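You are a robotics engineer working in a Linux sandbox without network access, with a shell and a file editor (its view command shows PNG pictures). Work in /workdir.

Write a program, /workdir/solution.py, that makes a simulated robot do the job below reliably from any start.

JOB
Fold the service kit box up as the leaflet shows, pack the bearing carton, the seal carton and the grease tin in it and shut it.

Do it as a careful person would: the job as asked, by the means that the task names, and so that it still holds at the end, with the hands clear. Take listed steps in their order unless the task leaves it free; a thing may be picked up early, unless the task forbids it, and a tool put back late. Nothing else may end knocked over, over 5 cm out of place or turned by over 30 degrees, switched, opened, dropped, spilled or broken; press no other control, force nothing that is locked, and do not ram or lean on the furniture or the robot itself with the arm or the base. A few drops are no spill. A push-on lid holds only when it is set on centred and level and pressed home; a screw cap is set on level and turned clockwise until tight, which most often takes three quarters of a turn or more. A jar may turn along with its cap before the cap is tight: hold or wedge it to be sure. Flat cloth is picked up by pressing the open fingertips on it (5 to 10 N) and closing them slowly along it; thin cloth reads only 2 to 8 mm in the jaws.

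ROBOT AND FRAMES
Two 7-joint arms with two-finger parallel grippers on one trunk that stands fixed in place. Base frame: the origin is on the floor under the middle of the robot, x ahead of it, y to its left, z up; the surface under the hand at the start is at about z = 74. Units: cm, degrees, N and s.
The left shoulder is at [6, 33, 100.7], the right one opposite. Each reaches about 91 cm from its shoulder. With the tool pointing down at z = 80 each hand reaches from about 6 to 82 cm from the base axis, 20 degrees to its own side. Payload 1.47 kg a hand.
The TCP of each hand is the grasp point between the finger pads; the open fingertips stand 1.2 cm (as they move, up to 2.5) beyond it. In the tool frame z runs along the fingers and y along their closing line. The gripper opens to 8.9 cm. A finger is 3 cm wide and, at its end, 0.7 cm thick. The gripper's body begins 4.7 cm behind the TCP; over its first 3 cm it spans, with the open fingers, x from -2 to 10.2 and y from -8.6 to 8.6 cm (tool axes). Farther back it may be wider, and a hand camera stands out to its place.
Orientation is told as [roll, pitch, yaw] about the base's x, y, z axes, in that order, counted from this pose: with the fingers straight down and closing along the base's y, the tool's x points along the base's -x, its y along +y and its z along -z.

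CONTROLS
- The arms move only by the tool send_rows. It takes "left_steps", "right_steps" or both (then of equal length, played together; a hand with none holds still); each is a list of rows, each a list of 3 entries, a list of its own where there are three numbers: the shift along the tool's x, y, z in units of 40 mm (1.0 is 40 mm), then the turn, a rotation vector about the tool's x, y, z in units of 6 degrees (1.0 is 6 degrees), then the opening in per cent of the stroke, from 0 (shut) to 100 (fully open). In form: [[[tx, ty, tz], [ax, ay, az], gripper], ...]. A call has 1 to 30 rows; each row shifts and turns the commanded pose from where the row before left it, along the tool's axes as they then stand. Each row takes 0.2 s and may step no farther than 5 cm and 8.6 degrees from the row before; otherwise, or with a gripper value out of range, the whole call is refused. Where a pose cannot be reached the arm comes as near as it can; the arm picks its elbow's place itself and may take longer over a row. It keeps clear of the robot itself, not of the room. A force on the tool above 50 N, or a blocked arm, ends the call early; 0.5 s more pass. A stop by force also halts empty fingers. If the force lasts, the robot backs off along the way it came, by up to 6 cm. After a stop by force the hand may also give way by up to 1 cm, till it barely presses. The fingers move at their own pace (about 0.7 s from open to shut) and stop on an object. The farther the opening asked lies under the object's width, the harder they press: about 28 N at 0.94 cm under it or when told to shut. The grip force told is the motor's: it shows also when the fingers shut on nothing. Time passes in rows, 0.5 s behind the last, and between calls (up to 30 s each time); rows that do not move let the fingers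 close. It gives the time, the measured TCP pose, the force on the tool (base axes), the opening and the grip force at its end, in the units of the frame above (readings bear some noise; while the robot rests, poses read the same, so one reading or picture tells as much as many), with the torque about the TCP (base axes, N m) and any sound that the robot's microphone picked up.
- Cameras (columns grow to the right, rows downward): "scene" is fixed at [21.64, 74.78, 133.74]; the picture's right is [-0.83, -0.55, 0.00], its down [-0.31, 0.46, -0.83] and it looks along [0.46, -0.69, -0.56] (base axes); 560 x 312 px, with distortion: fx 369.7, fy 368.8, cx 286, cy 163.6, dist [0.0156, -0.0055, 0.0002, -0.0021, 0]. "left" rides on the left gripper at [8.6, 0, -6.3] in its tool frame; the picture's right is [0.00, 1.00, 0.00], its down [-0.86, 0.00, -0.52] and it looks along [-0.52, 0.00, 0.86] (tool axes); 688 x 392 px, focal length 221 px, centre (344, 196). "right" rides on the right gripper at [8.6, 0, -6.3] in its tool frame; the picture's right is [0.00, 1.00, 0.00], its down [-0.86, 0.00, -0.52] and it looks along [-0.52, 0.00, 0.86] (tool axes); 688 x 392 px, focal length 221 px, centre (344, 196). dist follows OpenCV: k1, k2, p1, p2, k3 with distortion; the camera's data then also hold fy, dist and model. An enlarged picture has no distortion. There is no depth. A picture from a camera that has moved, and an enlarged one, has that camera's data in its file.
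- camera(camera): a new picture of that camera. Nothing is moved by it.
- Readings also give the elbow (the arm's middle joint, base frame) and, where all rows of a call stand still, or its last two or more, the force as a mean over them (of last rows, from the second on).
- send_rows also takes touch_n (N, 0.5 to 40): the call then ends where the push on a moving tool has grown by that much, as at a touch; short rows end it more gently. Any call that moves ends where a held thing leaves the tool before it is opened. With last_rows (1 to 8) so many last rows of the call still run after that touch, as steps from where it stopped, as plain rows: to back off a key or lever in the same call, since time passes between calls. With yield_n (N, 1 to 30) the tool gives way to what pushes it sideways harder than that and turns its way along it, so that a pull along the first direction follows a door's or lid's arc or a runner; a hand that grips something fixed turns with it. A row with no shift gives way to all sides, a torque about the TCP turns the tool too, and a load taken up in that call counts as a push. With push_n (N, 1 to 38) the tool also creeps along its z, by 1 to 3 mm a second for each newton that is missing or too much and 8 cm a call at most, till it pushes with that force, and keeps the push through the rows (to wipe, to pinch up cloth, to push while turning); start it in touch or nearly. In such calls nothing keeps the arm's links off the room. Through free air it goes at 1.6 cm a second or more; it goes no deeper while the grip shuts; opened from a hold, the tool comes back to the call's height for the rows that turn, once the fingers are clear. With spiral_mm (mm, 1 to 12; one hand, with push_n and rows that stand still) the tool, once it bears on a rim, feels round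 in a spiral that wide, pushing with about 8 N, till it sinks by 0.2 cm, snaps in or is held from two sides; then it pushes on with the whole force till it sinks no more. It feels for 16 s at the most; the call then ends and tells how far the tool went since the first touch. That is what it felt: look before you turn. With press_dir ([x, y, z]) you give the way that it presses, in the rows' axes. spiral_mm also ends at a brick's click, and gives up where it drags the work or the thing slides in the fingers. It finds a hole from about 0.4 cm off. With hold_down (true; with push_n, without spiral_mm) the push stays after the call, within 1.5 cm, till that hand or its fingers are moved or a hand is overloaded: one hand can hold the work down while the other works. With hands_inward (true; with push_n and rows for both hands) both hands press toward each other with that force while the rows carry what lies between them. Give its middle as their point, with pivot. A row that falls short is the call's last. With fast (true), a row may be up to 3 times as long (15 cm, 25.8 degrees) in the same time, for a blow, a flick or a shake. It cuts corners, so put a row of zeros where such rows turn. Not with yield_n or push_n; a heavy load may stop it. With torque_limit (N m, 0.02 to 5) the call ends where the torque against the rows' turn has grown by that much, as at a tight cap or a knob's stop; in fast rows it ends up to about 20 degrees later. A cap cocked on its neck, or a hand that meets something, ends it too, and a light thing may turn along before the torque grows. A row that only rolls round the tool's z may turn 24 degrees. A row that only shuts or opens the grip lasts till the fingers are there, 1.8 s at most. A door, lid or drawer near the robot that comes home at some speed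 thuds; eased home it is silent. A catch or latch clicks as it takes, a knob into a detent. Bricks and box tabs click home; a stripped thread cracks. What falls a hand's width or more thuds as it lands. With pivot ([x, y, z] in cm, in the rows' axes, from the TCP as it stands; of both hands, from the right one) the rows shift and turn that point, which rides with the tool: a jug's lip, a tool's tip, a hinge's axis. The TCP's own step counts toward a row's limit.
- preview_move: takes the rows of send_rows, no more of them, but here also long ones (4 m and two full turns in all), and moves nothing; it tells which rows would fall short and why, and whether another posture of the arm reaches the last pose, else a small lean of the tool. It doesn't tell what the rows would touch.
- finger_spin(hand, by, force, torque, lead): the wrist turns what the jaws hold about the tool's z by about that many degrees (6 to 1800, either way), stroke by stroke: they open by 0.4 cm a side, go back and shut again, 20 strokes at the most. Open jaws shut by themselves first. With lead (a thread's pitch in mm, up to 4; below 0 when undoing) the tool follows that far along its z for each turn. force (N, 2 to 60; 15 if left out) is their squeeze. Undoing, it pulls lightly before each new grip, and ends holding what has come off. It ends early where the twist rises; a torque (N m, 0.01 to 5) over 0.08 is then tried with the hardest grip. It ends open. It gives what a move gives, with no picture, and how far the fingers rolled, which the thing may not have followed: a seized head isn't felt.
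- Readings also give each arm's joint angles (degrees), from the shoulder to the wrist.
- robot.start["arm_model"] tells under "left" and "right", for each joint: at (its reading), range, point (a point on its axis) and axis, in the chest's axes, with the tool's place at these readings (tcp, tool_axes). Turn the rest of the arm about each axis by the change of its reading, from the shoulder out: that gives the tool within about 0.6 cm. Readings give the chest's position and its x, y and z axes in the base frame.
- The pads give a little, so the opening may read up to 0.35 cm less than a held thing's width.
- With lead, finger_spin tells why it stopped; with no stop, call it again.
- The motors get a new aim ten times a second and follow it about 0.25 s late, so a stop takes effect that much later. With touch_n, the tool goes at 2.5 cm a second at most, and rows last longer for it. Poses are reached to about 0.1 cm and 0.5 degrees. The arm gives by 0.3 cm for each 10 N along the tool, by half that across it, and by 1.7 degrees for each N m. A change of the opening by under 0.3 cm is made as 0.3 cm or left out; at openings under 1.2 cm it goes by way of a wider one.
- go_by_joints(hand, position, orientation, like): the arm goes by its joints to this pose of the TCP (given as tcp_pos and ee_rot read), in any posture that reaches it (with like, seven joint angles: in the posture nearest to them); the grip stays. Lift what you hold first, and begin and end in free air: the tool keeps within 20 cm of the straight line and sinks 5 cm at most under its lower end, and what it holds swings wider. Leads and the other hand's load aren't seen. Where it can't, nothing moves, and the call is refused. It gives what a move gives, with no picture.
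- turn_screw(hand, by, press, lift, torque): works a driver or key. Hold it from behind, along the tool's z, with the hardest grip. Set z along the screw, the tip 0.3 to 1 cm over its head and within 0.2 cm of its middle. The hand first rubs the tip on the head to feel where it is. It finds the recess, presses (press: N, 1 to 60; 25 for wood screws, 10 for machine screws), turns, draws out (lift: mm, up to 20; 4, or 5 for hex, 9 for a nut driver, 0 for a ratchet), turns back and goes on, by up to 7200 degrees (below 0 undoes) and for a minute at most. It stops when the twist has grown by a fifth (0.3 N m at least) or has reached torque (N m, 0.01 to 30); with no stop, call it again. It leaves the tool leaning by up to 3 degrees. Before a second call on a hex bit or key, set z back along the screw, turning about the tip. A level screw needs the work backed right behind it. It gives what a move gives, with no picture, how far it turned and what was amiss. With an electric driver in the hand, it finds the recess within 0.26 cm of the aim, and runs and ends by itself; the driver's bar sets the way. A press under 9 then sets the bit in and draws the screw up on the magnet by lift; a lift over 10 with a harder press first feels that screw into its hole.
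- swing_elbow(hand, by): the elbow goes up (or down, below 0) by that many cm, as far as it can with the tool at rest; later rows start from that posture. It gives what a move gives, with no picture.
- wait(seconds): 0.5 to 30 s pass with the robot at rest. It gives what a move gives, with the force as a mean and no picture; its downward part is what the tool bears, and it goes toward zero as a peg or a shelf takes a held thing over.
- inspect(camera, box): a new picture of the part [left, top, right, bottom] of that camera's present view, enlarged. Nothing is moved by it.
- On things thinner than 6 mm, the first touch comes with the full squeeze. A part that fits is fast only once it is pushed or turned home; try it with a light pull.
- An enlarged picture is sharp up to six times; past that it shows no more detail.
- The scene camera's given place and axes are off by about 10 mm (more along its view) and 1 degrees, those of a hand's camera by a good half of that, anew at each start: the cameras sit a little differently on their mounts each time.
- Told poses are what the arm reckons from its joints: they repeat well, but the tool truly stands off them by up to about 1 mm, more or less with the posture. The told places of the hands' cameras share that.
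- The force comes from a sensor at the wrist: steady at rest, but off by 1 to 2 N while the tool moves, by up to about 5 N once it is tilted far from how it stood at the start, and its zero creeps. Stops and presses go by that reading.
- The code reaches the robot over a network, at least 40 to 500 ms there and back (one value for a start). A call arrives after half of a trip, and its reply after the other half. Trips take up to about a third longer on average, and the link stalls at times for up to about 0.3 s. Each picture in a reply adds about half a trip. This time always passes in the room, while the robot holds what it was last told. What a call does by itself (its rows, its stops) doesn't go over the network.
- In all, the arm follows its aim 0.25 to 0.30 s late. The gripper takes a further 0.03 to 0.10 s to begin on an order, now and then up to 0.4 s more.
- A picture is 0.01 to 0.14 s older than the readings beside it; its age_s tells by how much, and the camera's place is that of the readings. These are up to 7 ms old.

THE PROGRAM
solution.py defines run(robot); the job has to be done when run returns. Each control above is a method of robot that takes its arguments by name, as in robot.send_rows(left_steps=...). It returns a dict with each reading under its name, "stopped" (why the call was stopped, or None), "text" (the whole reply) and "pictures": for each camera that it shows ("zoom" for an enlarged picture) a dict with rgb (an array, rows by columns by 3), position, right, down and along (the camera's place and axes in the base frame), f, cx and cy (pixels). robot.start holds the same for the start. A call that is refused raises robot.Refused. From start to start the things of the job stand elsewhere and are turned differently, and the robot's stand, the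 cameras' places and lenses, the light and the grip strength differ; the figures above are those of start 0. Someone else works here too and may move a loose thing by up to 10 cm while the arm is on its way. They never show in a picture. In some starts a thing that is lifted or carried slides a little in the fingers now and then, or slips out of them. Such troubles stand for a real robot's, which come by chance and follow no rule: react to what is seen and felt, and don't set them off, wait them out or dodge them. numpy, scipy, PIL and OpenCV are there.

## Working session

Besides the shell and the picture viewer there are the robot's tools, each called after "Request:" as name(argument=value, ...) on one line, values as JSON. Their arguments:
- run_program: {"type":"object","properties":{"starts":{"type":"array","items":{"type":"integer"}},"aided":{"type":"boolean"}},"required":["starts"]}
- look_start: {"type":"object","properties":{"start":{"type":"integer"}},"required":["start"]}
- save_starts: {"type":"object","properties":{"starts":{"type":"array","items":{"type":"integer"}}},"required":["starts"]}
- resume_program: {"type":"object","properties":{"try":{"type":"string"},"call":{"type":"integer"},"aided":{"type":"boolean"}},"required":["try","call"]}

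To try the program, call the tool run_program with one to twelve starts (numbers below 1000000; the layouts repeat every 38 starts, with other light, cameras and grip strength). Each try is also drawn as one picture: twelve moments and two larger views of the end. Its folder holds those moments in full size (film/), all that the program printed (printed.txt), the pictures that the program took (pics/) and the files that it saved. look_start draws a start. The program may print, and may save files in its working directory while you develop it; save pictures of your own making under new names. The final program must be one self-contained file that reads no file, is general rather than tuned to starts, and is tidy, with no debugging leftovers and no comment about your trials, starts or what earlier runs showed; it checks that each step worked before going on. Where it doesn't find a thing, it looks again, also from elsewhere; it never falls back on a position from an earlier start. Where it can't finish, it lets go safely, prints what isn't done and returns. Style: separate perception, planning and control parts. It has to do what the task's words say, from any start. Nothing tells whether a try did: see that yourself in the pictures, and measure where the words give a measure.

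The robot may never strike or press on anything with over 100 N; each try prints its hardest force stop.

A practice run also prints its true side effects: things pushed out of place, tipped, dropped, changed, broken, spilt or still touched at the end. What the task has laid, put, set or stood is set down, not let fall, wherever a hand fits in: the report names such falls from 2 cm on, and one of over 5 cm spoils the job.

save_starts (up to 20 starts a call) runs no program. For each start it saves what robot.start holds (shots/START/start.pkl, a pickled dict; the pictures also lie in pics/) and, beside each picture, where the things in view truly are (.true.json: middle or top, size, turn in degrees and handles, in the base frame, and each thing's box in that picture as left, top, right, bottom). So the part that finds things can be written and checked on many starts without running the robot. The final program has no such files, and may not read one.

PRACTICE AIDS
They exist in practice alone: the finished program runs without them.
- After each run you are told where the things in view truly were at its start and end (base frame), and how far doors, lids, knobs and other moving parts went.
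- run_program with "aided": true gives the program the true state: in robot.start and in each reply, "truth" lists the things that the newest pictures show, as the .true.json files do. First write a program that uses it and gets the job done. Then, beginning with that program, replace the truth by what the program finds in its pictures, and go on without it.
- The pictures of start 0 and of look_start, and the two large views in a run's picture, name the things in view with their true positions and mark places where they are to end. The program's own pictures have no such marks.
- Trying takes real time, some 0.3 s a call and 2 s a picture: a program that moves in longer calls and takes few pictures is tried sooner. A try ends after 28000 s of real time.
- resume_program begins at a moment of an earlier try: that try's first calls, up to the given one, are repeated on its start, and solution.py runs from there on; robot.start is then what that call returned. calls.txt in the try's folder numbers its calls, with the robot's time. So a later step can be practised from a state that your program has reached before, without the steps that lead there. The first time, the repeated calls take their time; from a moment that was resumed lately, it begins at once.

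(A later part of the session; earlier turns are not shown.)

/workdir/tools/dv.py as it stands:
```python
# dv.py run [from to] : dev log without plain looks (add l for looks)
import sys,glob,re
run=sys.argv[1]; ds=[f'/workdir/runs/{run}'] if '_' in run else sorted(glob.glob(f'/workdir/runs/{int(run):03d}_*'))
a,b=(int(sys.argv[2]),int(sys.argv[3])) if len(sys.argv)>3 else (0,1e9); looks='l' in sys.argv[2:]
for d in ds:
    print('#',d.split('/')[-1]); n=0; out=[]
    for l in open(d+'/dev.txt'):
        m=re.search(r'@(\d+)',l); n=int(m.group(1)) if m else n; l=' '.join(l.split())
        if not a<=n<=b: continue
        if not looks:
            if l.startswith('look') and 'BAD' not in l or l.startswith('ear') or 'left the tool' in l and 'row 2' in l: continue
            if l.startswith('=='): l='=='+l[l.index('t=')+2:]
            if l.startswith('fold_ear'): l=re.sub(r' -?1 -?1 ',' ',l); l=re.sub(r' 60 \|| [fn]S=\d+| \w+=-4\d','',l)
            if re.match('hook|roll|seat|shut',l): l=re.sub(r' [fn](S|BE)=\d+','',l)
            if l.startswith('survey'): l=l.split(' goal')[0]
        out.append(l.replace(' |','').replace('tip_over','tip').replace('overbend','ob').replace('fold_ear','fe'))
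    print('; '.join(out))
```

Request:
run_program(starts=[4,23,10,15,0,26], aided=true)

```text
start 4: the program ran to its end; ended at 1515 s after 751 calls; force stops 0; side effects: none; picture: runs/062_start4/film.png
truly, at the start (base frame, cm): service kit box middle [51.9, 21.7, 74.1], turned 178.0 degrees; bearing carton middle [73.1, -5.1, 74.8], turned -107.0 degrees; service kit box inside top [51.9, 21.5, 74.3], turned 178.0 degrees; seal carton middle [71.2, -20.7, 74.8], turned -147.0 degrees; grease tin middle [73.3, 5.9, 74.9], turned -154.0 degrees; service kit box lid flap middle [51.0, -7.0, 74.1], turned to 0.0 degrees (shut 90.0, open 0.0); service kit box right lid wing middle [41.1, 2.2, 74.1], turned to 0.0 degrees (shut 90.0, open 0.0); service kit box lid middle [51.3, 2.1, 74.1], turned to 0.0 degrees (shut 90.0, open 0.0); service kit box left lid wing middle [61.4, 1.5, 74.1], turned to 0.0 degrees (shut 90.0, open 0.0); service kit box right side middle [40.9, 22.1, 74.1], turned to 0.0 degrees (shut 90.0, open 0.0); service kit box right back ear middle [40.6, 12.1, 74.1], turned to 0.0 degrees (shut 90.0, open 0.0); service kit box back wall middle [51.6, 11.6, 74.1], turned to -0.0 degrees (shut 90.0, open 0.0); service kit box right front ear middle [41.3, 32.2, 74.1], turned to 0.0 degrees (shut 90.0, open 0.0); service kit box front wall middle [52.3, 31.8, 74.1], turned to -0.0 degrees (shut 90.0, open 0.0); service kit box left back ear middle [62.6, 11.3, 74.1], turned to 0.0 degrees (shut 90.0, open 0.0); service kit box wall top middle [52.4, 34.0, 74.1], turned to 0.0 degrees (shut 90.0, open 0.0)
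truly, at the end (base frame, cm): service kit box inside top [55.5, 6.8, 74.3], turned 180.0 degrees; service kit box wall top middle [55.6, 14.8, 77.9], turned to 91.0 degrees (shut 90.0, open 0.0); service kit box front wall middle [55.6, 15.1, 76.1], turned to 89.2 degrees (shut 90.0, open 0.0); service kit box inner wall middle [55.6, 14.4, 76.1], turned to 87.9 degrees (shut 90.0, open 0.0); service kit box lid middle [55.5, 6.2, 77.6], turned to 95.5 degrees (shut 90.0, open 0.0); service kit box right side middle [46.4, 7.0, 76.1], turned to 89.5 degrees (shut 90.0, open 0.0); service kit box left side middle [64.7, 6.9, 76.1], turned to 89.5 degrees (shut 90.0, open 0.0); service kit box right lid wing middle [47.1, 6.5, 76.2], turned to 101.0 degrees (shut 90.0, open 0.0); service kit box back wall middle [55.5, -1.3, 76.1], turned to 86.9 degrees (shut 90.0, open 0.0); leaflet middle [96.9, 15.3, 87.3], turned -78.0 degrees
truly, parts that move: service kit box lid flap turns from 90 (shut) to 0 (open) degrees: 0 at the start, -0.1 to 100.6 on the way, 83.8 at the end; service kit box right lid wing turns from 90 (shut) to 0 (open) degrees: 0 at the start, -0.1 to 172 on the way, 101 at the end; service kit box lid turns from 90 (shut) to 0 (open) degrees: 0 at the start, -1.2 to 95.5 on the way, 95.5 at the end; service kit box left lid wing turns from 90 (shut) to 0 (open) degrees: 0 at the start, -0.1 to 172 on the way, 101.1 at the end; service kit box right side turns from 90 (shut) to 0 (open) degrees: 0 at the start, -0.1 to 160.8 on the way, 89.5 at the end; service kit box right back ear turns from 90 (shut) to 0 (open) degrees: 0 at the start, -78.9 to 157.9 on the way, 89.2 at the end; service kit box back wall turns from 90 (shut) to 0 (open) degrees: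 -0 at the start, -2.4 to 90.7 on the way, 86.9 at the end; service kit box right front ear turns from 90 (shut) to 0 (open) degrees: 0 at the start, -78.9 to 160.4 on the way, 89.5 at the end
transfer@56 s False |  
transfer@566 s 0 False |  
transfer@617 g 0 False |  
   !!@672 left hand out of reach, approached as far as the arm can: row 1 (row 1: the arm can't take that pose from this posture; short by 0
   !!@709 left hand out of reach, approached as far as the arm can: row 1 (row 1: the arm can't take that pose from this posture; short by 0
Stopped: shutting the lid and the back wall did not work. Not done: shut the lid.
end fS=90 nS=90 fFE=90 nFE=90 fBE=89 nBE=89 FW=89 WT=91 IW=88 BW=87 LID=96 fW=101 nW=101 FL=84 cpu 40

start 23: the program ran to its end; ended at 1589 s after 862 calls; force stops 8, the hardest at 142 N; side effects: none; picture: runs/062_start23/film.png
truly, at the start (base frame, cm): service kit box middle [43.0, 2.6, 74.1], turned -147.0 degrees; bearing carton middle [55.6, -32.9, 74.8], turned 162.0 degrees; service kit box inside top [43.1, 2.5, 74.3], turned -147.0 degrees; seal carton middle [26.8, -20.6, 74.8], turned 166.0 degrees; grease tin middle [29.3, 28.1, 74.9], turned -6.0 degrees; service kit box right lid wing middle [45.4, -19.6, 74.1], turned to 0.0 degrees (shut 90.0, open 0.0); service kit box right back ear middle [39.3, -11.8, 74.1], turned to 0.0 degrees (shut 90.0, open 0.0); service kit box left front ear middle [46.6, 17.2, 74.1], turned to 0.0 degrees (shut 90.0, open 0.0); service kit box front wall middle [37.5, 11.1, 74.1], turned to -0.0 degrees (shut 90.0, open 0.0); service kit box wall top middle [36.2, 12.9, 74.1], turned to 0.0 degrees (shut 90.0, open 0.0); service kit box lid middle [53.8,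 -13.8, 74.1], turned to 0.0 degrees (shut 90.0, open 0.0); service kit box inner wall middle [35.0, 14.8, 74.1], turned to 0.0 degrees (shut 90.0, open 0.0); service kit box left side middle [52.2, 8.7, 74.1], turned to 0.0 degrees (shut 90.0, open 0.0); service kit box back wall middle [48.5, -5.8, 74.1], turned to -0.0 degrees (shut 90.0, open 0.0); service kit box lid flap middle [58.8, -21.4, 74.1], turned to 0.0 degrees (shut 90.0, open 0.0); service kit box right side middle [33.7, -3.4, 74.1], turned to 0.0 degrees (shut 90.0, open 0.0)
truly, at the end (base frame, cm): service kit box inside top [41.1, 4.9, 74.3], turned -177.0 degrees; service kit box wall top middle [40.8, 12.9, 78.0], turned to 90.0 degrees (shut 90.0, open 0.0); service kit box front wall middle [40.7, 13.2, 76.1], turned to 89.2 degrees (shut 90.0, open 0.0); service kit box inner wall middle [40.8, 12.5, 76.1], turned to 89.0 degrees (shut 90.0, open 0.0); service kit box lid middle [41.2, 4.3, 77.6], turned to 95.5 degrees (shut 90.0, open 0.0); service kit box left side middle [50.3, 5.5, 76.1], turned to 90.2 degrees (shut 90.0, open 0.0); service kit box right side middle [32.0, 4.6, 76.1], turned to 90.2 degrees (shut 90.0, open 0.0); service kit box back wall middle [41.5, -3.2, 76.1], turned to 86.9 degrees (shut 90.0, open 0.0); leaflet middle [74.5, 2.0, 87.3], turned -81.0 degrees
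truly, parts that move: service kit box right lid wing turns from 90 (shut) to 0 (open) degrees: 0 at the start, 0 to 172 on the way, 99.8 at the end; service kit box right back ear turns from 90 (shut) to 0 (open) degrees: 0 at the start, -78.9 to 167.6 on the way, 89.3 at the end; service kit box left front ear turns from 90 (shut) to 0 (open) degrees: 0 at the start, -78.9 to 167.9 on the way, 89.5 at the end; service kit box front wall turns from 90 (shut) to 0 (open) degrees: -0 at the start, -0 to 90.8 on the way, 89.2 at the end; service kit box wall top turns from 90 (shut) to 0 (open) degrees: 0 at the start, 0 to 98 on the way, 90 at the end; service kit box lid turns from 90 (shut) to 0 (open) degrees: 0 at the start, -1.9 to 95.7 on the way, 95.5 at the end; service kit box inner wall turns from 90 (shut) to 0 (open) degrees: 0 at the start, 0 to 108.7 on the way, 89 at the end; service kit box left side turns from 90 (shut) to 0 (open) degrees: 0 at the start, -0.1 to 160.9 on the way, 90.2 at the end
  look@277 BAD (205, 84) [0.   0.04 0.11] fS=83/91
  look@303 BAD (231, 85) [ 0.05 -0.09  0.2 ]
  look@321 BAD (186, 82) [ 0.06 -0.05 -0.02] nS=83/91
   STOP@442 stopped in row 4 (right hand): the force on the tool passed its limit at 55 N (the readings are from after the
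   STOP@443 stopped in row 2 (right hand): the force on the tool passed its limit at 53 N (the readings are from after the
   STOP@450 stopped in row 3 (right hand): the force on the tool passed its limit at 142 N (the readings are from after th
   STOP@467 stopped in row 4 (right hand): the force on the tool passed its limit at 59 N (the readings are from after the
   STOP@468 stopped in row 2 (right hand): the force on the tool passed its limit at 83 N (the readings are from after the
   STOP@475 stopped in row 2 (right hand): the force on the tool passed its limit at 58 N (the readings are from after the
   STOP@492 stopped in row 4 (right hand): the force on the tool passed its limit at 60 N (the readings are from after the
   STOP@493 stopped in row 2 (right hand): the force on the tool passed its limit at 54 N (the readings are from after the
   !!@672 right hand out of reach, approached as far as the arm can: row 12 (row 12: the arm would meet the robot's body; short by 1.7 cm an
transfer@675 s 3 False |  
   !!@705 left hand out of reach, approached as far as the arm can: row 20 (row 20: joint 7 at its end (1 is at the shoulder); short by 0.8 
transfer@708 g 3 False |  
transfer@748 b 3 False |  
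   !!@857 left hand out of reach, approached as far as the arm can: row 1 (row 1: the arm can't take that pose from this posture; short by 0
Stopped: shutting the lid and the back wall did not work. Not done: shut the lid.
end fS=90 nS=90 fFE=90 nFE=90 fBE=89 nBE=89 FW=89 WT=90 IW=89 BW=87 LID=96 fW=99 nW=100 FL=84 cpu 45

start 10: the program ran to its end; ended at 1591 s after 792 calls; force stops 0; side effects: none; picture: runs/062_start10/film.png
truly, at the start (base frame, cm): service kit box middle [54.4, 8.7, 74.1], turned 150.0 degrees; bearing carton middle [69.3, -23.8, 74.8], turned 27.0 degrees; service kit box inside top [54.4, 8.6, 74.3], turned 150.0 degrees; seal carton middle [53.9, -29.3, 74.8], turned 19.0 degrees; grease tin middle [58.4, 38.6, 74.9], turned -97.0 degrees; service kit box right front ear middle [50.0, 23.1, 74.1], turned to 0.0 degrees (shut 90.0, open 0.0); service kit box lid flap middle [40.1, -16.2, 74.1], turned to 0.0 degrees (shut 90.0, open 0.0); service kit box lid middle [44.7, -8.3, 74.1], turned to 0.0 degrees (shut 90.0, open 0.0); service kit box right side middle [44.9, 14.3, 74.1], turned to 0.0 degrees (shut 90.0, open 0.0); service kit box left lid wing middle [53.3, -13.5, 74.1], turned to 0.0 degrees (shut 90.0, open 0.0); service kit box front wall middle [59.5, 17.5, 74.1], turned to -0.0 degrees (shut 90.0, open 0.0); service kit box wall top middle [60.6, 19.4, 74.1], turned to 0.0 degrees (shut 90.0, open 0.0); service kit box right lid wing middle [35.7, -3.4, 74.1], turned to 0.0 degrees (shut 90.0, open 0.0); service kit box inner wall middle [61.7, 21.3, 74.1], turned to 0.0 degrees (shut 90.0, open 0.0); service kit box back wall middle [49.4, 0.0, 74.1], turned to -0.0 degrees (shut 90.0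, open 0.0); service kit box left back ear middle [59.0, -5.4, 74.1], turned to 0.0 degrees (shut 90.0, open 0.0)
truly, at the end (base frame, cm): service kit box middle [51.6, 5.4, 74.1], turned 177.0 degrees; service kit box inside top [51.6, 5.2, 74.3], turned 177.0 degrees; service kit box wall top middle [52.0, 13.2, 78.0], turned to 83.6 degrees (shut 90.0, open 0.0); service kit box front wall middle [52.0, 13.6, 76.1], turned to 89.2 degrees (shut 90.0, open 0.0); service kit box inner wall middle [52.0, 12.9, 76.2], turned to 95.4 degrees (shut 90.0, open 0.0); service kit box lid middle [51.6, 4.7, 77.6], turned to 95.5 degrees (shut 90.0, open 0.0); service kit box right side middle [42.5, 5.8, 76.1], turned to 89.6 degrees (shut 90.0, open 0.0); service kit box left side middle [60.8, 5.0, 76.1], turned to 89.6 degrees (shut 90.0, open 0.0); service kit box back wall middle [51.3, -2.9, 76.1], turned to 86.9 degrees (shut 90.0, open 0.0); leaflet middle [81.4, 9.8, 87.3], turned -99.0 degrees
truly, parts that move: service kit box right front ear turns from 90 (shut) to 0 (open) degrees: 0 at the start, -78.9 to 152.2 on the way, 89.5 at the end; service kit box lid flap turns from 90 (shut) to 0 (open) degrees: 0 at the start, -0.1 to 102.5 on the way, 83.8 at the end; service kit box lid turns from 90 (shut) to 0 (open) degrees: 0 at the start, -1.3 to 95.6 on the way, 95.5 at the end; service kit box right side turns from 90 (shut) to 0 (open) degrees: 0 at the start, -0.1 to 160.6 on the way, 89.6 at the end; service kit box left lid wing turns from 90 (shut) to 0 (open) degrees: 0 at the start, -0.1 to 172 on the way, 100 at the end; service kit box front wall turns from 90 (shut) to 0 (open) degrees: -0 at the start, -0 to 90.8 on the way, 89.2 at the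 end; service kit box wall top turns from 90 (shut) to 0 (open) degrees: 0 at the start, 0 to 98.2 on the way, 83.6 at the end; service kit box right lid wing turns from 90 (shut) to 0 (open) degrees: 0 at the start, -0.1 to 172 on the way, 100.9 at the end
transfer@555 b -2 False |  
   !!@569 right hand out of reach, approached as far as the arm can: row 3 (row 3: joint 7 at its end (1 is at the shoulder); short by 1.3 c
transfer@573 b -2 False |  
   !!@623 right hand out of reach, approached as far as the arm can: row 22 (row 22: joint 7 at its end (1 is at the shoulder); short by 1.8
   !!@626 right hand out of reach, approached as far as the arm can: row 3 (row 3: joint 7 at its end (1 is at the shoulder); short by 0.9 c
transfer@626 s -2 False |  
   !!@627 right hand out of reach, approached as far as the arm can: row 1 (row 1: joint 7 at its end (1 is at the shoulder); short by 0.5 c
   !!@628 right hand out of reach, approached as far as the arm can: row 2 (row 2: joint 7 at its end (1 is at the shoulder); short by 1.4 c
   !!@715 left hand out of reach, approached as far as the arm can: row 1 (row 1: the arm can't take that pose from this posture; short by 0
   !!@751 left hand out of reach, approached as far as the arm can: row 1 (row 1: the arm can't take that pose from this posture; short by 0
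   !!@787 left hand out of reach, approached as far as the arm can: row 1 (row 1: the arm can't take that pose from this posture; short by 0
Stopped: shutting the lid and the back wall did not work. Not done: shut the lid.
end fS=90 nS=90 fFE=90 nFE=90 fBE=89 nBE=89 FW=89 WT=84 IW=95 BW=87 LID=96 fW=100 nW=101 FL=84 cpu 39

start 15: the program ran to its end; ended at 1542 s after 735 calls; force stops 6, the hardest at 116 N; side effects: none; picture: runs/062_start15/film.png
truly, at the start (base frame, cm): service kit box middle [42.0, -15.4, 74.1], turned 15.0 degrees; bearing carton middle [42.6, -38.0, 74.8], turned -65.0 degrees; service kit box inside top [42.0, -15.2, 74.3], turned 15.0 degrees; seal carton middle [57.0, -35.7, 74.8], turned 71.0 degrees; grease tin middle [59.8, 35.0, 74.9], turned 33.0 degrees; service kit box inner wall middle [45.9, -29.4, 74.1], turned to 0.0 degrees (shut 90.0, open 0.0); service kit box wall top middle [45.3, -27.2, 74.1], turned to 0.0 degrees (shut 90.0, open 0.0); service kit box front wall middle [44.7, -25.1, 74.1], turned to -0.0 degrees (shut 90.0, open 0.0); service kit box left front ear middle [34.1, -28.1, 74.1], turned to 0.0 degrees (shut 90.0, open 0.0); service kit box right front ear middle [55.4, -22.2, 74.1], turned to 0.0 degrees (shut 90.0, open 0.0); service kit box lid middle [36.8, 3.5, 74.1], turned to 0.0 degrees (shut 90.0, open 0.0); service kit box lid flap middle [34.3, 12.3, 74.1], turned to 0.0 degrees (shut 90.0, open 0.0); service kit box right lid wing middle [46.5, 6.5, 74.1], turned to 0.0 degrees (shut 90.0, open 0.0); service kit box back wall middle [39.3, -5.7, 74.1], turned to -0.0 degrees (shut 90.0, open 0.0); service kit box left lid wing middle [26.9, 1.1, 74.1], turned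 to 0.0 degrees (shut 90.0, open 0.0); service kit box right back ear middle [50.0, -2.8, 74.1], turned to 0.0 degrees (shut 90.0, open 0.0)
truly, at the end (base frame, cm): service kit box inside top [41.9, -5.5, 74.3], turned 0.0 degrees; service kit box wall top middle [42.0, -13.5, 78.0], turned to 88.7 degrees (shut 90.0, open 0.0); service kit box front wall middle [42.0, -13.8, 76.1], turned to 89.2 degrees (shut 90.0, open 0.0); service kit box inner wall middle [42.0, -13.1, 76.1], turned to 90.4 degrees (shut 90.0, open 0.0); service kit box lid middle [41.9, -4.9, 77.6], turned to 95.5 degrees (shut 90.0, open 0.0); service kit box left side middle [32.8, -5.7, 76.1], turned to 90.1 degrees (shut 90.0, open 0.0); service kit box right side middle [51.1, -5.6, 76.1], turned to 90.8 degrees (shut 90.0, open 0.0); service kit box back wall middle [41.9, 2.6, 76.1], turned to 86.9 degrees (shut 90.0, open 0.0); leaflet middle [74.9, -2.5, 87.3], turned -97.0 degrees
truly, parts that move: service kit box inner wall turns from 90 (shut) to 0 (open) degrees: 0 at the start, 0 to 109.1 on the way, 90.4 at the end; service kit box wall top turns from 90 (shut) to 0 (open) degrees: 0 at the start, 0 to 98.5 on the way, 88.7 at the end; service kit box front wall turns from 90 (shut) to 0 (open) degrees: -0 at the start, -0 to 91.2 on the way, 89.2 at the end; service kit box left front ear turns from 90 (shut) to 0 (open) degrees: 0 at the start, -78.9 to 169.4 on the way, 89.5 at the end; service kit box right front ear turns from 90 (shut) to 0 (open) degrees: 0 at the start, -78.9 to 167.3 on the way, 89.5 at the end; service kit box lid turns from 90 (shut) to 0 (open) degrees: 0 at the start, -1.5 to 95.6 on the way, 95.5 at the end; service kit box lid flap turns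 from 90 (shut) to 0 (open) degrees: 0 at the start, -0.1 to 101 on the way, 83.7 at the end; service kit box right lid wing turns from 90 (shut) to 0 (open) degrees: 0 at the start, -0.1 to 172 on the way, 100.8 at the end
   STOP@337 stopped in row 3 (left hand): the force on the tool passed its limit at 116 N (the readings are from after the
   STOP@338 stopped in row 2 (left hand): the force on the tool passed its limit at 53 N (the readings are from after the 
   STOP@362 stopped in row 4 (left hand): the force on the tool passed its limit at 54 N (the readings are from after the 
   STOP@370 stopped in row 2 (left hand): the force on the tool passed its limit at 64 N (the readings are from after the 
   STOP@395 stopped in row 3 (left hand): the force on the tool passed its limit at 50 N (the readings are from after the 
   STOP@444 stopped in row 20 (left hand): the force on the tool passed its limit at 50 N (the readings are from after the
   !!@601 left hand out of reach, approached as far as the arm can: row 20 (row 20: joint 7 at its end (1 is at the shoulder); short by 1.2 
   !!@604 left hand out of reach, approached as far as the arm can: row 5 (row 5: joint 7 at its end (1 is at the shoulder); short by 2.7 cm
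transfer@604 g 0 False |  
Stopped: shutting the lid and the back wall did not work. Not done: shut the lid.
end fS=91 nS=90 fFE=90 nFE=90 fBE=89 nBE=89 FW=89 WT=89 IW=90 BW=87 LID=96 fW=101 nW=101 FL=84 cpu 36

start 0: the program ran to its end; ended at 1410 s after 788 calls; force stops 0; side effects: none; picture: runs/062_start0/film.png
truly, at the start (base frame, cm): service kit box middle [62.7, -1.0, 74.1], turned -16.0 degrees; bearing carton middle [73.8, -20.1, 74.8], turned -1.0 degrees; service kit box inside top [62.7, -0.9, 74.3], turned -16.0 degrees; seal carton middle [60.1, -33.5, 74.8], turned -165.0 degrees; grease tin middle [65.6, 46.7, 74.9], turned -20.0 degrees; service kit box inner wall middle [58.6, -14.9, 74.1], turned to 0.0 degrees (shut 90.0, open 0.0); service kit box left front ear middle [49.2, -7.7, 74.1], turned to 0.0 degrees (shut 90.0, open 0.0); service kit box wall top middle [59.2, -12.8, 74.1], turned to 0.0 degrees (shut 90.0, open 0.0); service kit box front wall middle [59.8, -10.7, 74.1], turned to -0.0 degrees (shut 90.0, open 0.0); service kit box left back ear middle [54.9, 11.7, 74.1], turned to 0.0 degrees (shut 90.0, open 0.0); service kit box left lid wing middle [58.6, 20.9, 74.1], turned to 0.0 degrees (shut 90.0, open 0.0); service kit box right front ear middle [70.4, -13.9, 74.1], turned to 0.0 degrees (shut 90.0, open 0.0); service kit box left side middle [52.1, 2.1, 74.1], turned to 0.0 degrees (shut 90.0, open 0.0); service kit box lid middle [68.2, 17.8, 74.1], turned to 0.0 degrees (shut 90.0, open 0.0); service kit box back wall middle [65.5, 8.6, 74.1], turned to -0.0 degrees (shut 90.0, open 0.0); service kit box lid flap middle [70.8, 26.5, 74.1], turned to 0.0 degrees (shut 90.0, open 0.0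)
truly, at the end (base frame, cm): service kit box inside top [56.4, -6.0, 74.3], turned -1.0 degrees; service kit box wall top middle [56.2, -14.1, 77.9], turned to 91.5 degrees (shut 90.0, open 0.0); service kit box front wall middle [56.2, -14.4, 76.1], turned to 89.2 degrees (shut 90.0, open 0.0); service kit box inner wall middle [56.2, -13.7, 76.1], turned to 87.4 degrees (shut 90.0, open 0.0); service kit box lid middle [56.4, -5.5, 77.6], turned to 95.5 degrees (shut 90.0, open 0.0); service kit box right side middle [65.5, -6.4, 76.1], turned to 90.4 degrees (shut 90.0, open 0.0); service kit box left side middle [47.2, -6.0, 76.1], turned to 89.6 degrees (shut 90.0, open 0.0); service kit box back wall middle [56.6, 2.1, 76.1], turned to 86.9 degrees (shut 90.0, open 0.0); leaflet middle [94.4, 15.8, 87.3], turned -88.0 degrees
truly, parts that move: service kit box inner wall turns from 90 (shut) to 0 (open) degrees: 0 at the start, -0.2 to 108.4 on the way, 87.4 at the end; service kit box left front ear turns from 90 (shut) to 0 (open) degrees: 0 at the start, -78.9 to 166.7 on the way, 89.5 at the end; service kit box wall top turns from 90 (shut) to 0 (open) degrees: 0 at the start, 0 to 98.2 on the way, 91.5 at the end; service kit box front wall turns from 90 (shut) to 0 (open) degrees: -0 at the start, -0 to 90.8 on the way, 89.2 at the end; service kit box left back ear turns from 90 (shut) to 0 (open) degrees: 0 at the start, -78.9 to 169.8 on the way, 89.2 at the end; service kit box left lid wing turns from 90 (shut) to 0 (open) degrees: 0 at the start, -0.1 to 172 on the way, 98.8 at the end; service kit box right front ear turns from 90 (shut) to 0 (open) degrees: 0 at the start, -78.9 to 167.9 on the way, 89.5 at the end; service kit box left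 side turns from 90 (shut) to 0 (open) degrees: 0 at the start, -0.1 to 160.6 on the way, 89.6 at the end
transfer@56 s False |  
   !!@648 left hand out of reach, approached as far as the arm can: row 24 (row 24: joint 7 at its end (1 is at the shoulder); short by 0.5 
   !!@651 left hand out of reach, approached as far as the arm can: row 3 (row 3: joint 7 at its end (1 is at the shoulder); short by 1.7 cm
transfer@651 g -2 False |  
   !!@652 left hand out of reach, approached as far as the arm can: row 1 (row 1: joint 7 at its end (1 is at the shoulder); short by 0.6 cm
   !!@653 left hand out of reach, approached as far as the arm can: row 2 (row 2: joint 7 at its end (1 is at the shoulder); short by 1.7 cm
Stopped: shutting the lid and the back wall did not work. Not done: shut the lid.
end fS=90 nS=90 fFE=90 nFE=90 fBE=89 nBE=89 FW=89 WT=92 IW=87 BW=87 LID=96 fW=100 nW=99 FL=84 cpu 41

start 26: the program ran to its end; ended at 1324 s after 725 calls; force stops 0; side effects: none; picture: runs/062_start26/film.png
truly, at the start (base frame, cm): service kit box middle [45.7, -14.3, 74.1], turned 24.0 degrees; bearing carton middle [67.5, -28.7, 74.8], turned -10.0 degrees; service kit box inside top [45.6, -14.1, 74.3], turned 24.0 degrees; seal carton middle [43.3, -44.4, 74.8], turned 75.0 degrees; grease tin middle [65.1, -10.9, 74.9], turned -49.0 degrees; service kit box right back ear middle [51.8, -0.7, 74.1], turned to 0.0 degrees (shut 90.0, open 0.0); service kit box right lid wing middle [47.0, 8.0, 74.1], turned to 0.0 degrees (shut 90.0, open 0.0); service kit box back wall middle [41.7, -5.1, 74.1], turned to -0.0 degrees (shut 90.0, open 0.0); service kit box lid middle [37.9, 3.7, 74.1], turned to -0.0 degrees (shut 90.0, open 0.0);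 service kit box right side middle [55.9, -9.9, 74.1], turned to 0.0 degrees (shut 90.0, open 0.0); service kit box lid flap middle [34.2, 12.0, 74.1], turned to 0.0 degrees (shut 90.0, open 0.0); service kit box left lid wing middle [28.5, -0.1, 74.1], turned to 0.0 degrees (shut 90.0, open 0.0); service kit box left back ear middle [31.6, -9.5, 74.1], turned to 0.0 degrees (shut 90.0, open 0.0); service kit box left front ear middle [39.7, -28.0, 74.1], turned to 0.0 degrees (shut 90.0, open 0.0); service kit box left side middle [35.6, -18.7, 74.1], turned to 0.0 degrees (shut 90.0, open 0.0); service kit box inner wall middle [51.5, -27.6, 74.1], turned to 0.0 degrees (shut 90.0, open 0.0)
truly, at the end (base frame, cm): service kit box inside top [51.4, -4.6, 74.3], turned 3.0 degrees; service kit box wall top middle [51.8, -12.6, 77.9], turned to 92.2 degrees (shut 90.0, open 0.0); service kit box front wall middle [51.8, -12.9, 76.1], turned to 89.3 degrees (shut 90.0, open 0.0); service kit box inner wall middle [51.8, -12.2, 76.1], turned to 87.8 degrees (shut 90.0, open 0.0); service kit box lid middle [51.3, -4.0, 77.6], turned to 95.5 degrees (shut 90.0, open 0.0); service kit box left side middle [42.2, -5.2, 76.1], turned to 89.6 degrees (shut 90.0, open 0.0); service kit box right side middle [60.5, -4.3, 76.1], turned to 90.4 degrees (shut 90.0, open 0.0); service kit box back wall middle [50.9, 3.5, 76.1], turned to 86.9 degrees (shut 90.0, open 0.0); leaflet middle [81.4, 1.2, 87.3], turned -90.0 degrees
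truly, parts that move: service kit box right back ear turns from 90 (shut) to 0 (open) degrees: 0 at the start, -78.9 to 167.5 on the way, 89.3 at the end; service kit box right lid wing turns from 90 (shut) to 0 (open) degrees: 0 at the start, -0.1 to 172 on the way, 100.5 at the end; service kit box back wall turns from 90 (shut) to 0 (open) degrees: -0 at the start, -1.6 to 90.7 on the way, 86.9 at the end; service kit box lid turns from 90 (shut) to 0 (open) degrees: -0 at the start, -1 to 95.6 on the way, 95.5 at the end; service kit box right side turns from 90 (shut) to 0 (open) degrees: 0 at the start, -0.1 to 160.9 on the way, 90.4 at the end; service kit box lid flap turns from 90 (shut) to 0 (open) degrees: 0 at the start, -0.1 to 101.2 on the way, 82.5 at the end; service kit box left lid wing turns from 90 (shut) to 0 (open) degrees: 0 at the start, -0.1 to 172 on the way, 100.1 at the end; service kit box left back ear turns from 90 (shut) to 0 (open) degrees: 0 at the start, -78.9 to 168.4 on the way, 89.2 at the end
Stopped: shutting the lid and the back wall did not work. Not done: shut the lid.
end fS=90 nS=90 fFE=90 nFE=90 fBE=89 nBE=89 FW=89 WT=92 IW=88 BW=87 LID=96 fW=100 nW=100 FL=82 cpu 35
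```

```bash
cd /workdir; for d in runs/062*; do echo $d $(stat -c %y $d/table.pkl | cut -c12-19) $(stat -c %y $d/printed.txt | cut -c12-19); done; python3 tools/dv.py 62
```

```text
runs/062_start0 20:06:09 20:44:05
runs/062_start10 20:06:34 20:47:44
runs/062_start15 20:06:34 20:47:40
runs/062_start23 20:06:12 20:47:36
runs/062_start26 20:06:11 20:41:59
runs/062_start4 20:06:12 20:45:10
# 062_start0
==0.0; survey [ 62.7 -0.9 -16.5] 1 [ 0.05 0.09 -0.07] edge 40.5; ==23.5; transfer@23 b True; transfer@43 b True; transfer@56 s False; transfer@75 s True; drag@95 [56.2 -5.2 -2.1]; drag@114 [55.2 -5.4 -0.1]; heave@146 fS=8 fW=2; lift@168 fS 5 fS=42; ob@178 fS 150 28 12 fS=96; tip@199 nS 36 nS=15; lift@220 nS 5 nS=43; ob@234 nS 150 28 12 nS=96; ==417.5; fe@255 -55 168 fFE=87; fe@271 -55 168 fFE=87 fBE=87; fe@287 -55 168 fFE=87 nFE=86 fBE=87; fe@303 -55 168 fFE=87 nFE=86 fBE=87 nBE=87; fe@319 0 168 fFE=87 nFE=86 fBE=87 nBE=91; ==583.7; tip@349 FW 48 FW=21; lift@370 FW 3 FW=42; hook_front@375 105 fFE=87 nFE=86 FW=36 WT=40; STOP@384 stopped in row 3 (right hand): the held thing left the tool; the commanded pose is now the measured one; roll_front@393 fFE=90 nFE=90 FW=89 WT=78 IW=100; !!@399 heard: click, click; seat_front@406 4.01 fFE=90 nFE=90 FW=89 WT=93 IW=86; ==717.7; tip@433 nW 37 1 nW=13; tip@458 fW 37 1 fW=13; tip@483 FL 43 FL=19; lift@504 nW 4 nW=43; ob@512 nW 150 14 3 nW=100; lift@518 fW 4 fW=39; ob@527 fW 150 14 3 fW=101; lift@533 FL 4 FL=39; ==949.2; STOP@557 stopped in row 16 (right hand): the held thing left the tool; the commanded pose is now the measured one; tip@561 BW 60 BW=2; tip@586 BW 60 BW=18; ==1057.2; transfer@609 b -1 True; transfer@630 s -1 True; !!@648 left hand out of reach, approached as far as the arm can: row 24 (row 24: joint 7 at its end (1 is at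 the shoulder); short by 0.5; !!@651 left hand out of reach, approached as far as the arm can: row 3 (row 3: joint 7 at its end (1 is at the shoulder); short by 1.7 cm; transfer@651 g -2 False; !!@652 left hand out of reach, approached as far as the arm can: row 1 (row 1: joint 7 at its end (1 is at the shoulder); short by 0.6 cm; !!@653 left hand out of reach, approached as far as the arm can: row 2 (row 2: joint 7 at its end (1 is at the shoulder); short by 1.7 cm; transfer@669 g -2 True; ==1207.8; shut_lid@703 fFE=90 nFE=90 FW=89 WT=92 IW=87 BW=88 LID=95 fW=101 nW=100 FL=94; press_lid_home@706 5.56 fS=90 nS=89 fFE=90 nFE=90 fBE=89 nBE=89 FW=89 WT=92 IW=87 BW=88 LID=95 fW=101 nW=100 FL=84; shut_lid@740 fFE=90 nFE=90 FW=89 WT=92 IW=87 BW=87 LID=96 fW=100 nW=99 FL=84; press_lid_home@743 5.56 fS=90 nS=90 fFE=90 nFE=90 fBE=89 nBE=89 FW=89 WT=92 IW=87 BW=87 LID=96 fW=100 nW=99 FL=84; shut_lid@777 fFE=90 nFE=90 FW=89 WT=92 IW=87 BW=87 LID=96 fW=100 nW=99 FL=84; press_lid_home@780 5.32 fS=90 nS=90 fFE=90 nFE=90 fBE=89 nBE=89 FW=89 WT=92 IW=87 BW=87 LID=96 fW=100 nW=99 FL=84; Stopped: shutting the lid and the back wall did not work. Not done: shut the lid.; end fS=90 nS=90 fFE=90 nFE=90 fBE=89 nBE=89 FW=89 WT=92 IW=87 BW=87 LID=96 fW=100 nW=99 FL=84 cpu 41
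# 062_start10
==0.0; survey [ 54.3 8.7 -29.8] -1 [-0.14 -0.07 0.06] edge 35.5; ==26.2; transfer@23 s True; transfer@37 b True; drag@56 [52.1 5.4 -6.9]; drag@75 [51. 5.5 -3. ]; drag@94 [50.6 5.4 -1.7]; heave@127 fS=8 fW=2; lift@149 fS 5 fS=43; ob@159 fS 150 28 12 fS=96; tip@180 nS 36 nS=15; lift@201 nS 5 nS=42; ob@211 nS 150 28 12 nS=96; ==420.0; fe@232 -55 151 fFE=79; fe@248 -55 151 fFE=79 fBE=78; fe@264 -55 151 fFE=79 nFE=81 fBE=78; fe@280 -55 151 fFE=79 nFE=81 fBE=78 nBE=78; ==572.2; tip@310 FW 48 FW=20; lift@331 FW 3 FW=42; hook_front@336 105 fFE=84 nFE=83 FW=34 WT=37; roll_front@354 fFE=87 nFE=87 FW=49 WT=55 IW=15; roll_front@372 fFE=90 nFE=90 FW=89 WT=79 IW=100; !!@378 heard: click, click; seat_front@385 3.96 fFE=90 nFE=90 FW=89 WT=92 IW=87; ==759.3; tip@412 nW 37 1 nW=13; tip@437 fW 37 1 fW=13; tip@462 FL 43 FL=18; lift@483 nW 4 nW=43; ob@492 nW 150 14 3 nW=102; lift@498 fW 4 fW=41; ob@506 fW 150 14 3 fW=100; lift@512 FL 4 FL=39; ==1018.7; tip@539 BW 60 BW=17; ==1085.7; transfer@555 b -2 False; !!@569 right hand out of reach, approached as far as the arm can: row 3 (row 3: joint 7 at its end (1 is at the shoulder); short by 1.3 c; transfer@573 b -2 False; transfer@610 b -2 True; !!@623 right hand out of reach, approached as far as the arm can: row 22 (row 22: joint 7 at its end (1 is at the shoulder); short by 1.8; !!@626 right hand out of reach, approached as far as the arm can: row 3 (row 3: joint 7 at its end (1 is at the shoulder); short by 0.9 c; transfer@626 s -2 False; !!@627 right hand out of reach, approached as far as the arm can: row 1 (row 1: joint 7 at its end (1 is at the shoulder); short by 0.5 c; !!@628 right hand out of reach, approached as far as the arm can: row 2 (row 2: joint 7 at its end (1 is at the shoulder); short by 1.4 c; transfer@647 s -2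 True; transfer@663 g -2 True; ==1346.9; shut_lid@709 fFE=89 nFE=89 FW=89 WT=84 IW=95 BW=87 LID=96 fW=100 nW=101 FL=87; press_lid_home@712 5.52 fS=90 nS=90 fFE=90 nFE=90 fBE=89 nBE=89 FW=89 WT=84 IW=95 BW=87 LID=96 fW=100 nW=101 FL=84; !!@715 left hand out of reach, approached as far as the arm can: row 1 (row 1: the arm can't take that pose from this posture; short by 0; shut_lid@745 fFE=90 nFE=90 FW=89 WT=84 IW=95 BW=87 LID=96 fW=100 nW=101 FL=84; press_lid_home@748 5.57 fS=90 nS=90 fFE=90 nFE=90 fBE=89 nBE=89 FW=89 WT=84 IW=95 BW=87 LID=96 fW=100 nW=101 FL=84; !!@751 left hand out of reach, approached as far as the arm can: row 1 (row 1: the arm can't take that pose from this posture; short by 0; shut_lid@781 fFE=90 nFE=90 FW=89 WT=84 IW=95 BW=87 LID=96 fW=100 nW=101 FL=84; press_lid_home@784 5.47 fS=90 nS=90 fFE=90 nFE=90 fBE=89 nBE=89 FW=89 WT=84 IW=95 BW=87 LID=96 fW=100 nW=101 FL=84; !!@787 left hand out of reach, approached as far as the arm can: row 1 (row 1: the arm can't take that pose from this posture; short by 0; Stopped: shutting the lid and the back wall did not work. Not done: shut the lid.; end fS=90 nS=90 fFE=90 nFE=90 fBE=89 nBE=89 FW=89 WT=84 IW=95 BW=87 LID=96 fW=100 nW=101 FL=84 cpu 39
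# 062_start15
==0.0; survey [ 42. -15.4 15.4] 1 [ 0.03 0.01 -0.19] edge 25.5; ==25.6; drag@31 [41.9 -6.1 1.8]; heave@66 fS=8 fW=2; lift@88 fS 5 fS=43; ob@98 fS 150 28 12 fS=96; tip@119 nS 36 nS=15; lift@140 nS 5 nS=43; ob@150 nS 150 28 12 nS=96; ==317.6; fe@171 -55 168 fFE=90; fe@187 -55 168 fFE=90 fBE=91; fe@203 0 168 fFE=90 fBE=95; fe@219 -55 168 fFE=90 nFE=90 fBE=95; fe@235 -55 168 fFE=90 nFE=90 fBE=95 nBE=88; ==511.0; tip@265 FW 48 FW=21; lift@286 FW 3 FW=42; hook_front@291 105 fFE=90 nFE=90 FW=38 WT=35; roll_front@308 fFE=90 nFE=90 FW=89 WT=77 IW=101; !!@314 heard: click, click; seat_front@320 4.04 fFE=90 nFE=90 FW=89 WT=92 IW=87; ==668.4; STOP@337 stopped in row 3 (left hand): the force on the tool passed its limit at 116 N (the readings are from after the; STOP@338 stopped in row 2 (left hand): the force on the tool passed its limit at 53 N (the readings are from after the; tip@347 nW 37 1 nW=7; STOP@362 stopped in row 4 (left hand): the force on the tool passed its limit at 54 N (the readings are from after the; STOP@370 stopped in row 2 (left hand): the force on the tool passed its limit at 64 N (the readings are from after the; tip@372 nW 37 1 nW=0; STOP@395 stopped in row 3 (left hand): the force on the tool passed its limit at 50 N (the readings are from after the; tip@397 nW 37 1 nW=3; tip@422 fW 37 1 fW=13; STOP@444 stopped in row 20 (left hand): the force on the tool passed its limit at 50 N (the readings are from after the; tip@447 FL 43 FL=16; lift@468 nW 4 nW=43; ob@477 nW 150 14 3 nW=102; lift@483 fW 4 fW=12; lift@489 fW 5 fW=40; ob@498 fW 150 14 3 fW=102; lift@504 FL 4 FL=45; ==1048.4; drag@529 fS=91 nS=91 fFE=90 nFE=90 fBE=94 nBE=88 FW=89 WT=89 IW=90 fW=101 nW=101 FL=45 [41.7 -5.5 0.4]; tip@547 BW 60 BW=20; ==1147.7; transfer@567 b 0 True; transfer@587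 s 0 True; !!@601 left hand out of reach, approached as far as the arm can: row 20 (row 20: joint 7 at its end (1 is at the shoulder); short by 1.2; !!@604 left hand out of reach, approached as far as the arm can: row 5 (row 5: joint 7 at its end (1 is at the shoulder); short by 2.7 cm; transfer@604 g 0 False; transfer@620 g 0 True; ==1316.8; shut_lid@652 fFE=90 nFE=90 FW=89 WT=89 IW=90 BW=87 LID=96 fW=101 nW=101 FL=98; press_lid_home@655 5.51 fS=91 nS=90 fFE=90 nFE=90 fBE=89 nBE=89 FW=89 WT=89 IW=90 BW=87 LID=96 fW=101 nW=101 FL=84; shut_lid@688 fFE=90 nFE=90 FW=89 WT=89 IW=90 BW=87 LID=96 fW=101 nW=101 FL=84; press_lid_home@691 5.57 fS=91 nS=90 fFE=90 nFE=90 fBE=89 nBE=89 FW=89 WT=89 IW=90 BW=87 LID=96 fW=101 nW=101 FL=84; shut_lid@724 fFE=90 nFE=90 FW=89 WT=89 IW=90 BW=87 LID=96 fW=101 nW=101 FL=84; press_lid_home@727 5.53 fS=91 nS=90 fFE=90 nFE=90 fBE=89 nBE=89 FW=89 WT=89 IW=90 BW=87 LID=96 fW=101 nW=101 FL=84; Stopped: shutting the lid and the back wall did not work. Not done: shut the lid.; end fS=91 nS=90 fFE=90 nFE=90 fBE=89 nBE=89 FW=89 WT=89 IW=90 BW=87 LID=96 fW=101 nW=101 FL=84 cpu 36
# 062_start23
==0.0; survey [43. 2.6 33.4] -1 [ 0.05 -0.01 0.04] edge 20.0; ==23.8; transfer@23 b True; transfer@37 s True; transfer@64 s True; transfer@78 g True; drag@97 [40.9 5.5 8.2]; drag@116 [40.3 5.7 3.1]; drag@135 [40.3 5.6 1.7]; heave@166 fS=8 fW=2; lift@188 fS 5 fS=43; ob@198 fS 150 28 12 fS=96; tip@219 nS 36 nS=16; lift@240 nS 5 nS=44; ob@251 nS 150 28 12 nS=96; ==475.7; fe@272 -55 168 fFE=87; look@277 BAD (205, 84) [0. 0.04 0.11] fS=83/91; fe@294 -55 168 fFE=87 fBE=90; look@303 BAD (231, 85) [ 0.05 -0.09 0.2 ]; fe@316 -55 168 fFE=87 nFE=87 fBE=90; look@321 BAD (186, 82) [ 0.06 -0.05 -0.02] nS=83/91; fe@338 -55 168 fFE=87 nFE=87 fBE=90 nBE=87; ==640.5; tip@368 FW 48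 FW=21; lift@389 FW 3 FW=42; hook_front@394 105 fFE=87 nFE=87 FW=37 WT=42; STOP@404 stopped in row 3 (left hand): the held thing left the tool; the commanded pose is now the measured one; roll_front@413 fFE=90 nFE=90 FW=89 WT=78 IW=100; !!@418 heard: click, click; seat_front@425 3.99 fFE=90 nFE=90 FW=89 WT=94 IW=85; ==778.1; STOP@442 stopped in row 4 (right hand): the force on the tool passed its limit at 55 N (the readings are from after the; STOP@443 stopped in row 2 (right hand): the force on the tool passed its limit at 53 N (the readings are from after the; STOP@450 stopped in row 3 (right hand): the force on the tool passed its limit at 142 N (the readings are from after th; tip@452 nW 37 1 nW=2; STOP@467 stopped in row 4 (right hand): the force on the tool passed its limit at 59 N (the readings are from after the; STOP@468 stopped in row 2 (right hand): the force on the tool passed its limit at 83 N (the readings are from after the; STOP@475 stopped in row 2 (right hand): the force on the tool passed its limit at 58 N (the readings are from after the; tip@477 nW 37 1 nW=0; STOP@492 stopped in row 4 (right hand): the force on the tool passed its limit at 60 N (the readings are from after the; STOP@493 stopped in row 2 (right hand): the force on the tool passed its limit at 54 N (the readings are from after the; tip@502 nW 37 1 nW=12; tip@527 fW 37 1 fW=13; tip@552 FL 43 FL=18; lift@573 nW 4 nW=43; ob@582 nW 150 14 3 nW=101; lift@588 fW 4 fW=41; ob@596 fW 150 14 3 fW=100; lift@602 FL 4 FL=45; ==1097.5; tip@629 BW 60 BW=18; ==1158.9; transfer@647 b 3 True; !!@672 right hand out of reach, approached as far as the arm can: row 12 (row 12: the arm would meet the robot's body; short by 1.7 cm an; transfer@675 s 3 False; transfer@693 s 3 True; !!@705 left hand out of reach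, approached as far as the arm can: row 20 (row 20: joint 7 at its end (1 is at the shoulder); short by 0.8; transfer@708 g 3 False; transfer@748 b 3 False; ==1389.0; shut_lid@779 fFE=90 nFE=90 FW=89 WT=90 IW=89 BW=87 LID=96 fW=100 nW=101 FL=91; press_lid_home@782 5.4 fS=90 nS=90 fFE=90 nFE=90 fBE=89 nBE=89 FW=89 WT=90 IW=89 BW=87 LID=96 fW=100 nW=101 FL=84; shut_lid@815 fFE=90 nFE=90 FW=89 WT=90 IW=89 BW=87 LID=96 fW=99 nW=100 FL=84; press_lid_home@818 5.63 fS=90 nS=90 fFE=90 nFE=90 fBE=89 nBE=89 FW=89 WT=90 IW=89 BW=87 LID=96 fW=99 nW=100 FL=84; shut_lid@851 fFE=90 nFE=90 FW=89 WT=90 IW=89 BW=87 LID=96 fW=99 nW=100 FL=84; press_lid_home@854 5.63 fS=90 nS=90 fFE=90 nFE=90 fBE=89 nBE=89 FW=89 WT=90 IW=89 BW=87 LID=96 fW=99 nW=100 FL=84; !!@857 left hand out of reach, approached as far as the arm can: row 1 (row 1: the arm can't take that pose from this posture; short by 0; Stopped: shutting the lid and the back wall did not work. Not done: shut the lid.; end fS=90 nS=90 fFE=90 nFE=90 fBE=89 nBE=89 FW=89 WT=90 IW=89 BW=87 LID=96 fW=99 nW=100 FL=84 cpu 45
# 062_start26
==0.0; survey [ 45.8 -14.2 23.7] 1 [ 0.07 0.07 -0.09] edge 30.5; ==23.4; transfer@23 b True; transfer@43 g True; drag@63 [50.4 -5.9 5.1]; drag@82 [50.4 -5.4 1.2]; heave@114 fS=8 fW=2; lift@136 fS 5 fS=43; ob@146 fS 150 28 12 fS=96; tip@167 nS 36 nS=15; lift@188 nS 5 nS=43; ob@198 nS 150 28 12 nS=96; ==378.9; fe@219 -55 168 fFE=90; fe@235 -55 168 fFE=90 fBE=87; fe@251 -55 168 fFE=89 nFE=89 fBE=87; fe@267 -55 168 fFE=89 nFE=89 fBE=87 nBE=90; ==520.1; tip@297 FW 48 FW=21; lift@318 FW 3 FW=42; hook_front@323 105 fFE=90 nFE=89 FW=39 WT=42; STOP@333 stopped in row 3 (right hand): the held thing left the tool; the commanded pose is now the measured one; roll_front@341 fFE=90 nFE=90 FW=89 WT=77 IW=101; !!@347 heard: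 click, click; seat_front@354 4.01 fFE=90 nFE=90 FW=89 WT=94 IW=85; ==659.8; tip@381 nW 37 1 nW=13; tip@406 fW 37 1 fW=13; tip@431 FL 43 FL=17; lift@452 nW 4 nW=41; ob@461 nW 150 14 3 nW=101; lift@467 fW 4 fW=38; ob@476 fW 150 14 3 fW=101; lift@482 FL 4 FL=41; ==897.5; tip@509 BW 60 BW=19; ==958.6; transfer@537 b 3 True; transfer@565 s 3 True; transfer@594 g 3 True; ==1109.0; shut_lid@640 fFE=90 nFE=90 FW=89 WT=92 IW=88 BW=87 LID=95 fW=101 nW=101 FL=87; press_lid_home@643 5.27 fS=90 nS=90 fFE=90 nFE=90 fBE=89 nBE=89 FW=89 WT=92 IW=88 BW=87 LID=95 fW=101 nW=101 FL=83; shut_lid@677 fFE=90 nFE=90 FW=89 WT=92 IW=88 BW=87 LID=96 fW=101 nW=100 FL=82; press_lid_home@680 5.43 fS=90 nS=90 fFE=90 nFE=90 fBE=89 nBE=89 FW=89 WT=92 IW=88 BW=87 LID=96 fW=101 nW=100 FL=82; shut_lid@714 fFE=90 nFE=90 FW=89 WT=92 IW=88 BW=87 LID=96 fW=100 nW=100 FL=82; press_lid_home@717 5.29 fS=90 nS=90 fFE=90 nFE=90 fBE=89 nBE=89 FW=89 WT=92 IW=88 BW=87 LID=96 fW=100 nW=100 FL=82; Stopped: shutting the lid and the back wall did not work. Not done: shut the lid.; end fS=90 nS=90 fFE=90 nFE=90 fBE=89 nBE=89 FW=89 WT=92 IW=88 BW=87 LID=96 fW=100 nW=100 FL=82 cpu 35
# 062_start4
==0.0; survey [52. 21.5 -2. ] -1 [ 0.01 -0.18 -0.22] edge 40.0; ==25.5; transfer@23 b True; transfer@43 b True; transfer@56 s False; transfer@75 g True; drag@95 [54.8 6.9 1.7]; heave@127 fS=8 fW=2; lift@149 fS 5 fS=43; ob@159 fS 150 28 12 fS=96; tip@180 nS 36 nS=15; lift@201 nS 5 nS=44; ob@210 nS 150 28 12 nS=96; ==439.1; fe@231 -55 159 fFE=85; fe@247 -55 159 fFE=85 fBE=83; fe@263 -55 159 fFE=85 nFE=86 fBE=83; fe@279 -55 159 fFE=85 nFE=86 fBE=83 nBE=82; ==589.5; tip@309 FW 48 FW=19; lift@330 FW 3 FW=41; hook_front@335 105 fFE=86 nFE=86 FW=38 WT=38; STOP@344 stopped in row 3 (left hand): the held thing left the tool; the commanded pose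 is now the measured one; roll_front@354 fFE=90 nFE=90 FW=89 WT=78 IW=101; !!@360 heard: click, click; seat_front@367 4.06 fFE=90 nFE=90 FW=89 WT=94 IW=85; ==738.5; tip@394 nW 37 1 nW=13; tip@419 fW 37 1 fW=9; tip@444 FL 43 FL=19; lift@465 nW 4 nW=42; ob@474 nW 150 14 3 nW=101; lift@480 fW 4 fW=8; lift@486 fW 5 fW=41; ob@495 fW 150 14 3 fW=101; lift@501 FL 4 FL=41; ==1011.2; tip@528 BW 60 BW=19; ==1077.1; transfer@546 b 0 True; STOP@563 stopped in row 12 (right hand): the held thing left the tool; the commanded pose is now the measured one; transfer@566 s 0 False; transfer@597 s 0 True; STOP@614 stopped in row 16 (left hand): the held thing left the tool; the commanded pose is now the measured one; transfer@617 g 0 False; transfer@633 g 0 True; ==1290.2; shut_lid@666 fFE=90 nFE=90 FW=89 WT=91 IW=88 BW=89 LID=94 fW=101 nW=101 FL=99; press_lid_home@669 5.45 fS=89 nS=89 fFE=90 nFE=90 fBE=89 nBE=89 FW=89 WT=91 IW=88 BW=89 LID=94 fW=101 nW=101 FL=86; !!@672 left hand out of reach, approached as far as the arm can: row 1 (row 1: the arm can't take that pose from this posture; short by 0; shut_lid@703 fFE=90 nFE=90 FW=89 WT=91 IW=88 BW=87 LID=96 fW=101 nW=101 FL=84; press_lid_home@706 5.46 fS=90 nS=90 fFE=90 nFE=90 fBE=89 nBE=89 FW=89 WT=91 IW=88 BW=87 LID=96 fW=101 nW=101 FL=84; !!@709 left hand out of reach, approached as far as the arm can: row 1 (row 1: the arm can't take that pose from this posture; short by 0; shut_lid@740 fFE=90 nFE=90 FW=89 WT=91 IW=88 BW=87 LID=96 fW=101 nW=101 FL=84; press_lid_home@743 5.3 fS=90 nS=90 fFE=90 nFE=90 fBE=89 nBE=89 FW=89 WT=91 IW=88 BW=87 LID=96 fW=101 nW=101 FL=84; Stopped: shutting the lid and the back wall did not work. Not done: shut the lid.; end fS=90 nS=90 fFE=90 nFE=90 fBE=89 nBE=89 FW=89 WT=91 IW=88 BW=87 LID=96 fW=101 nW=101 FL=84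 cpu 40
```

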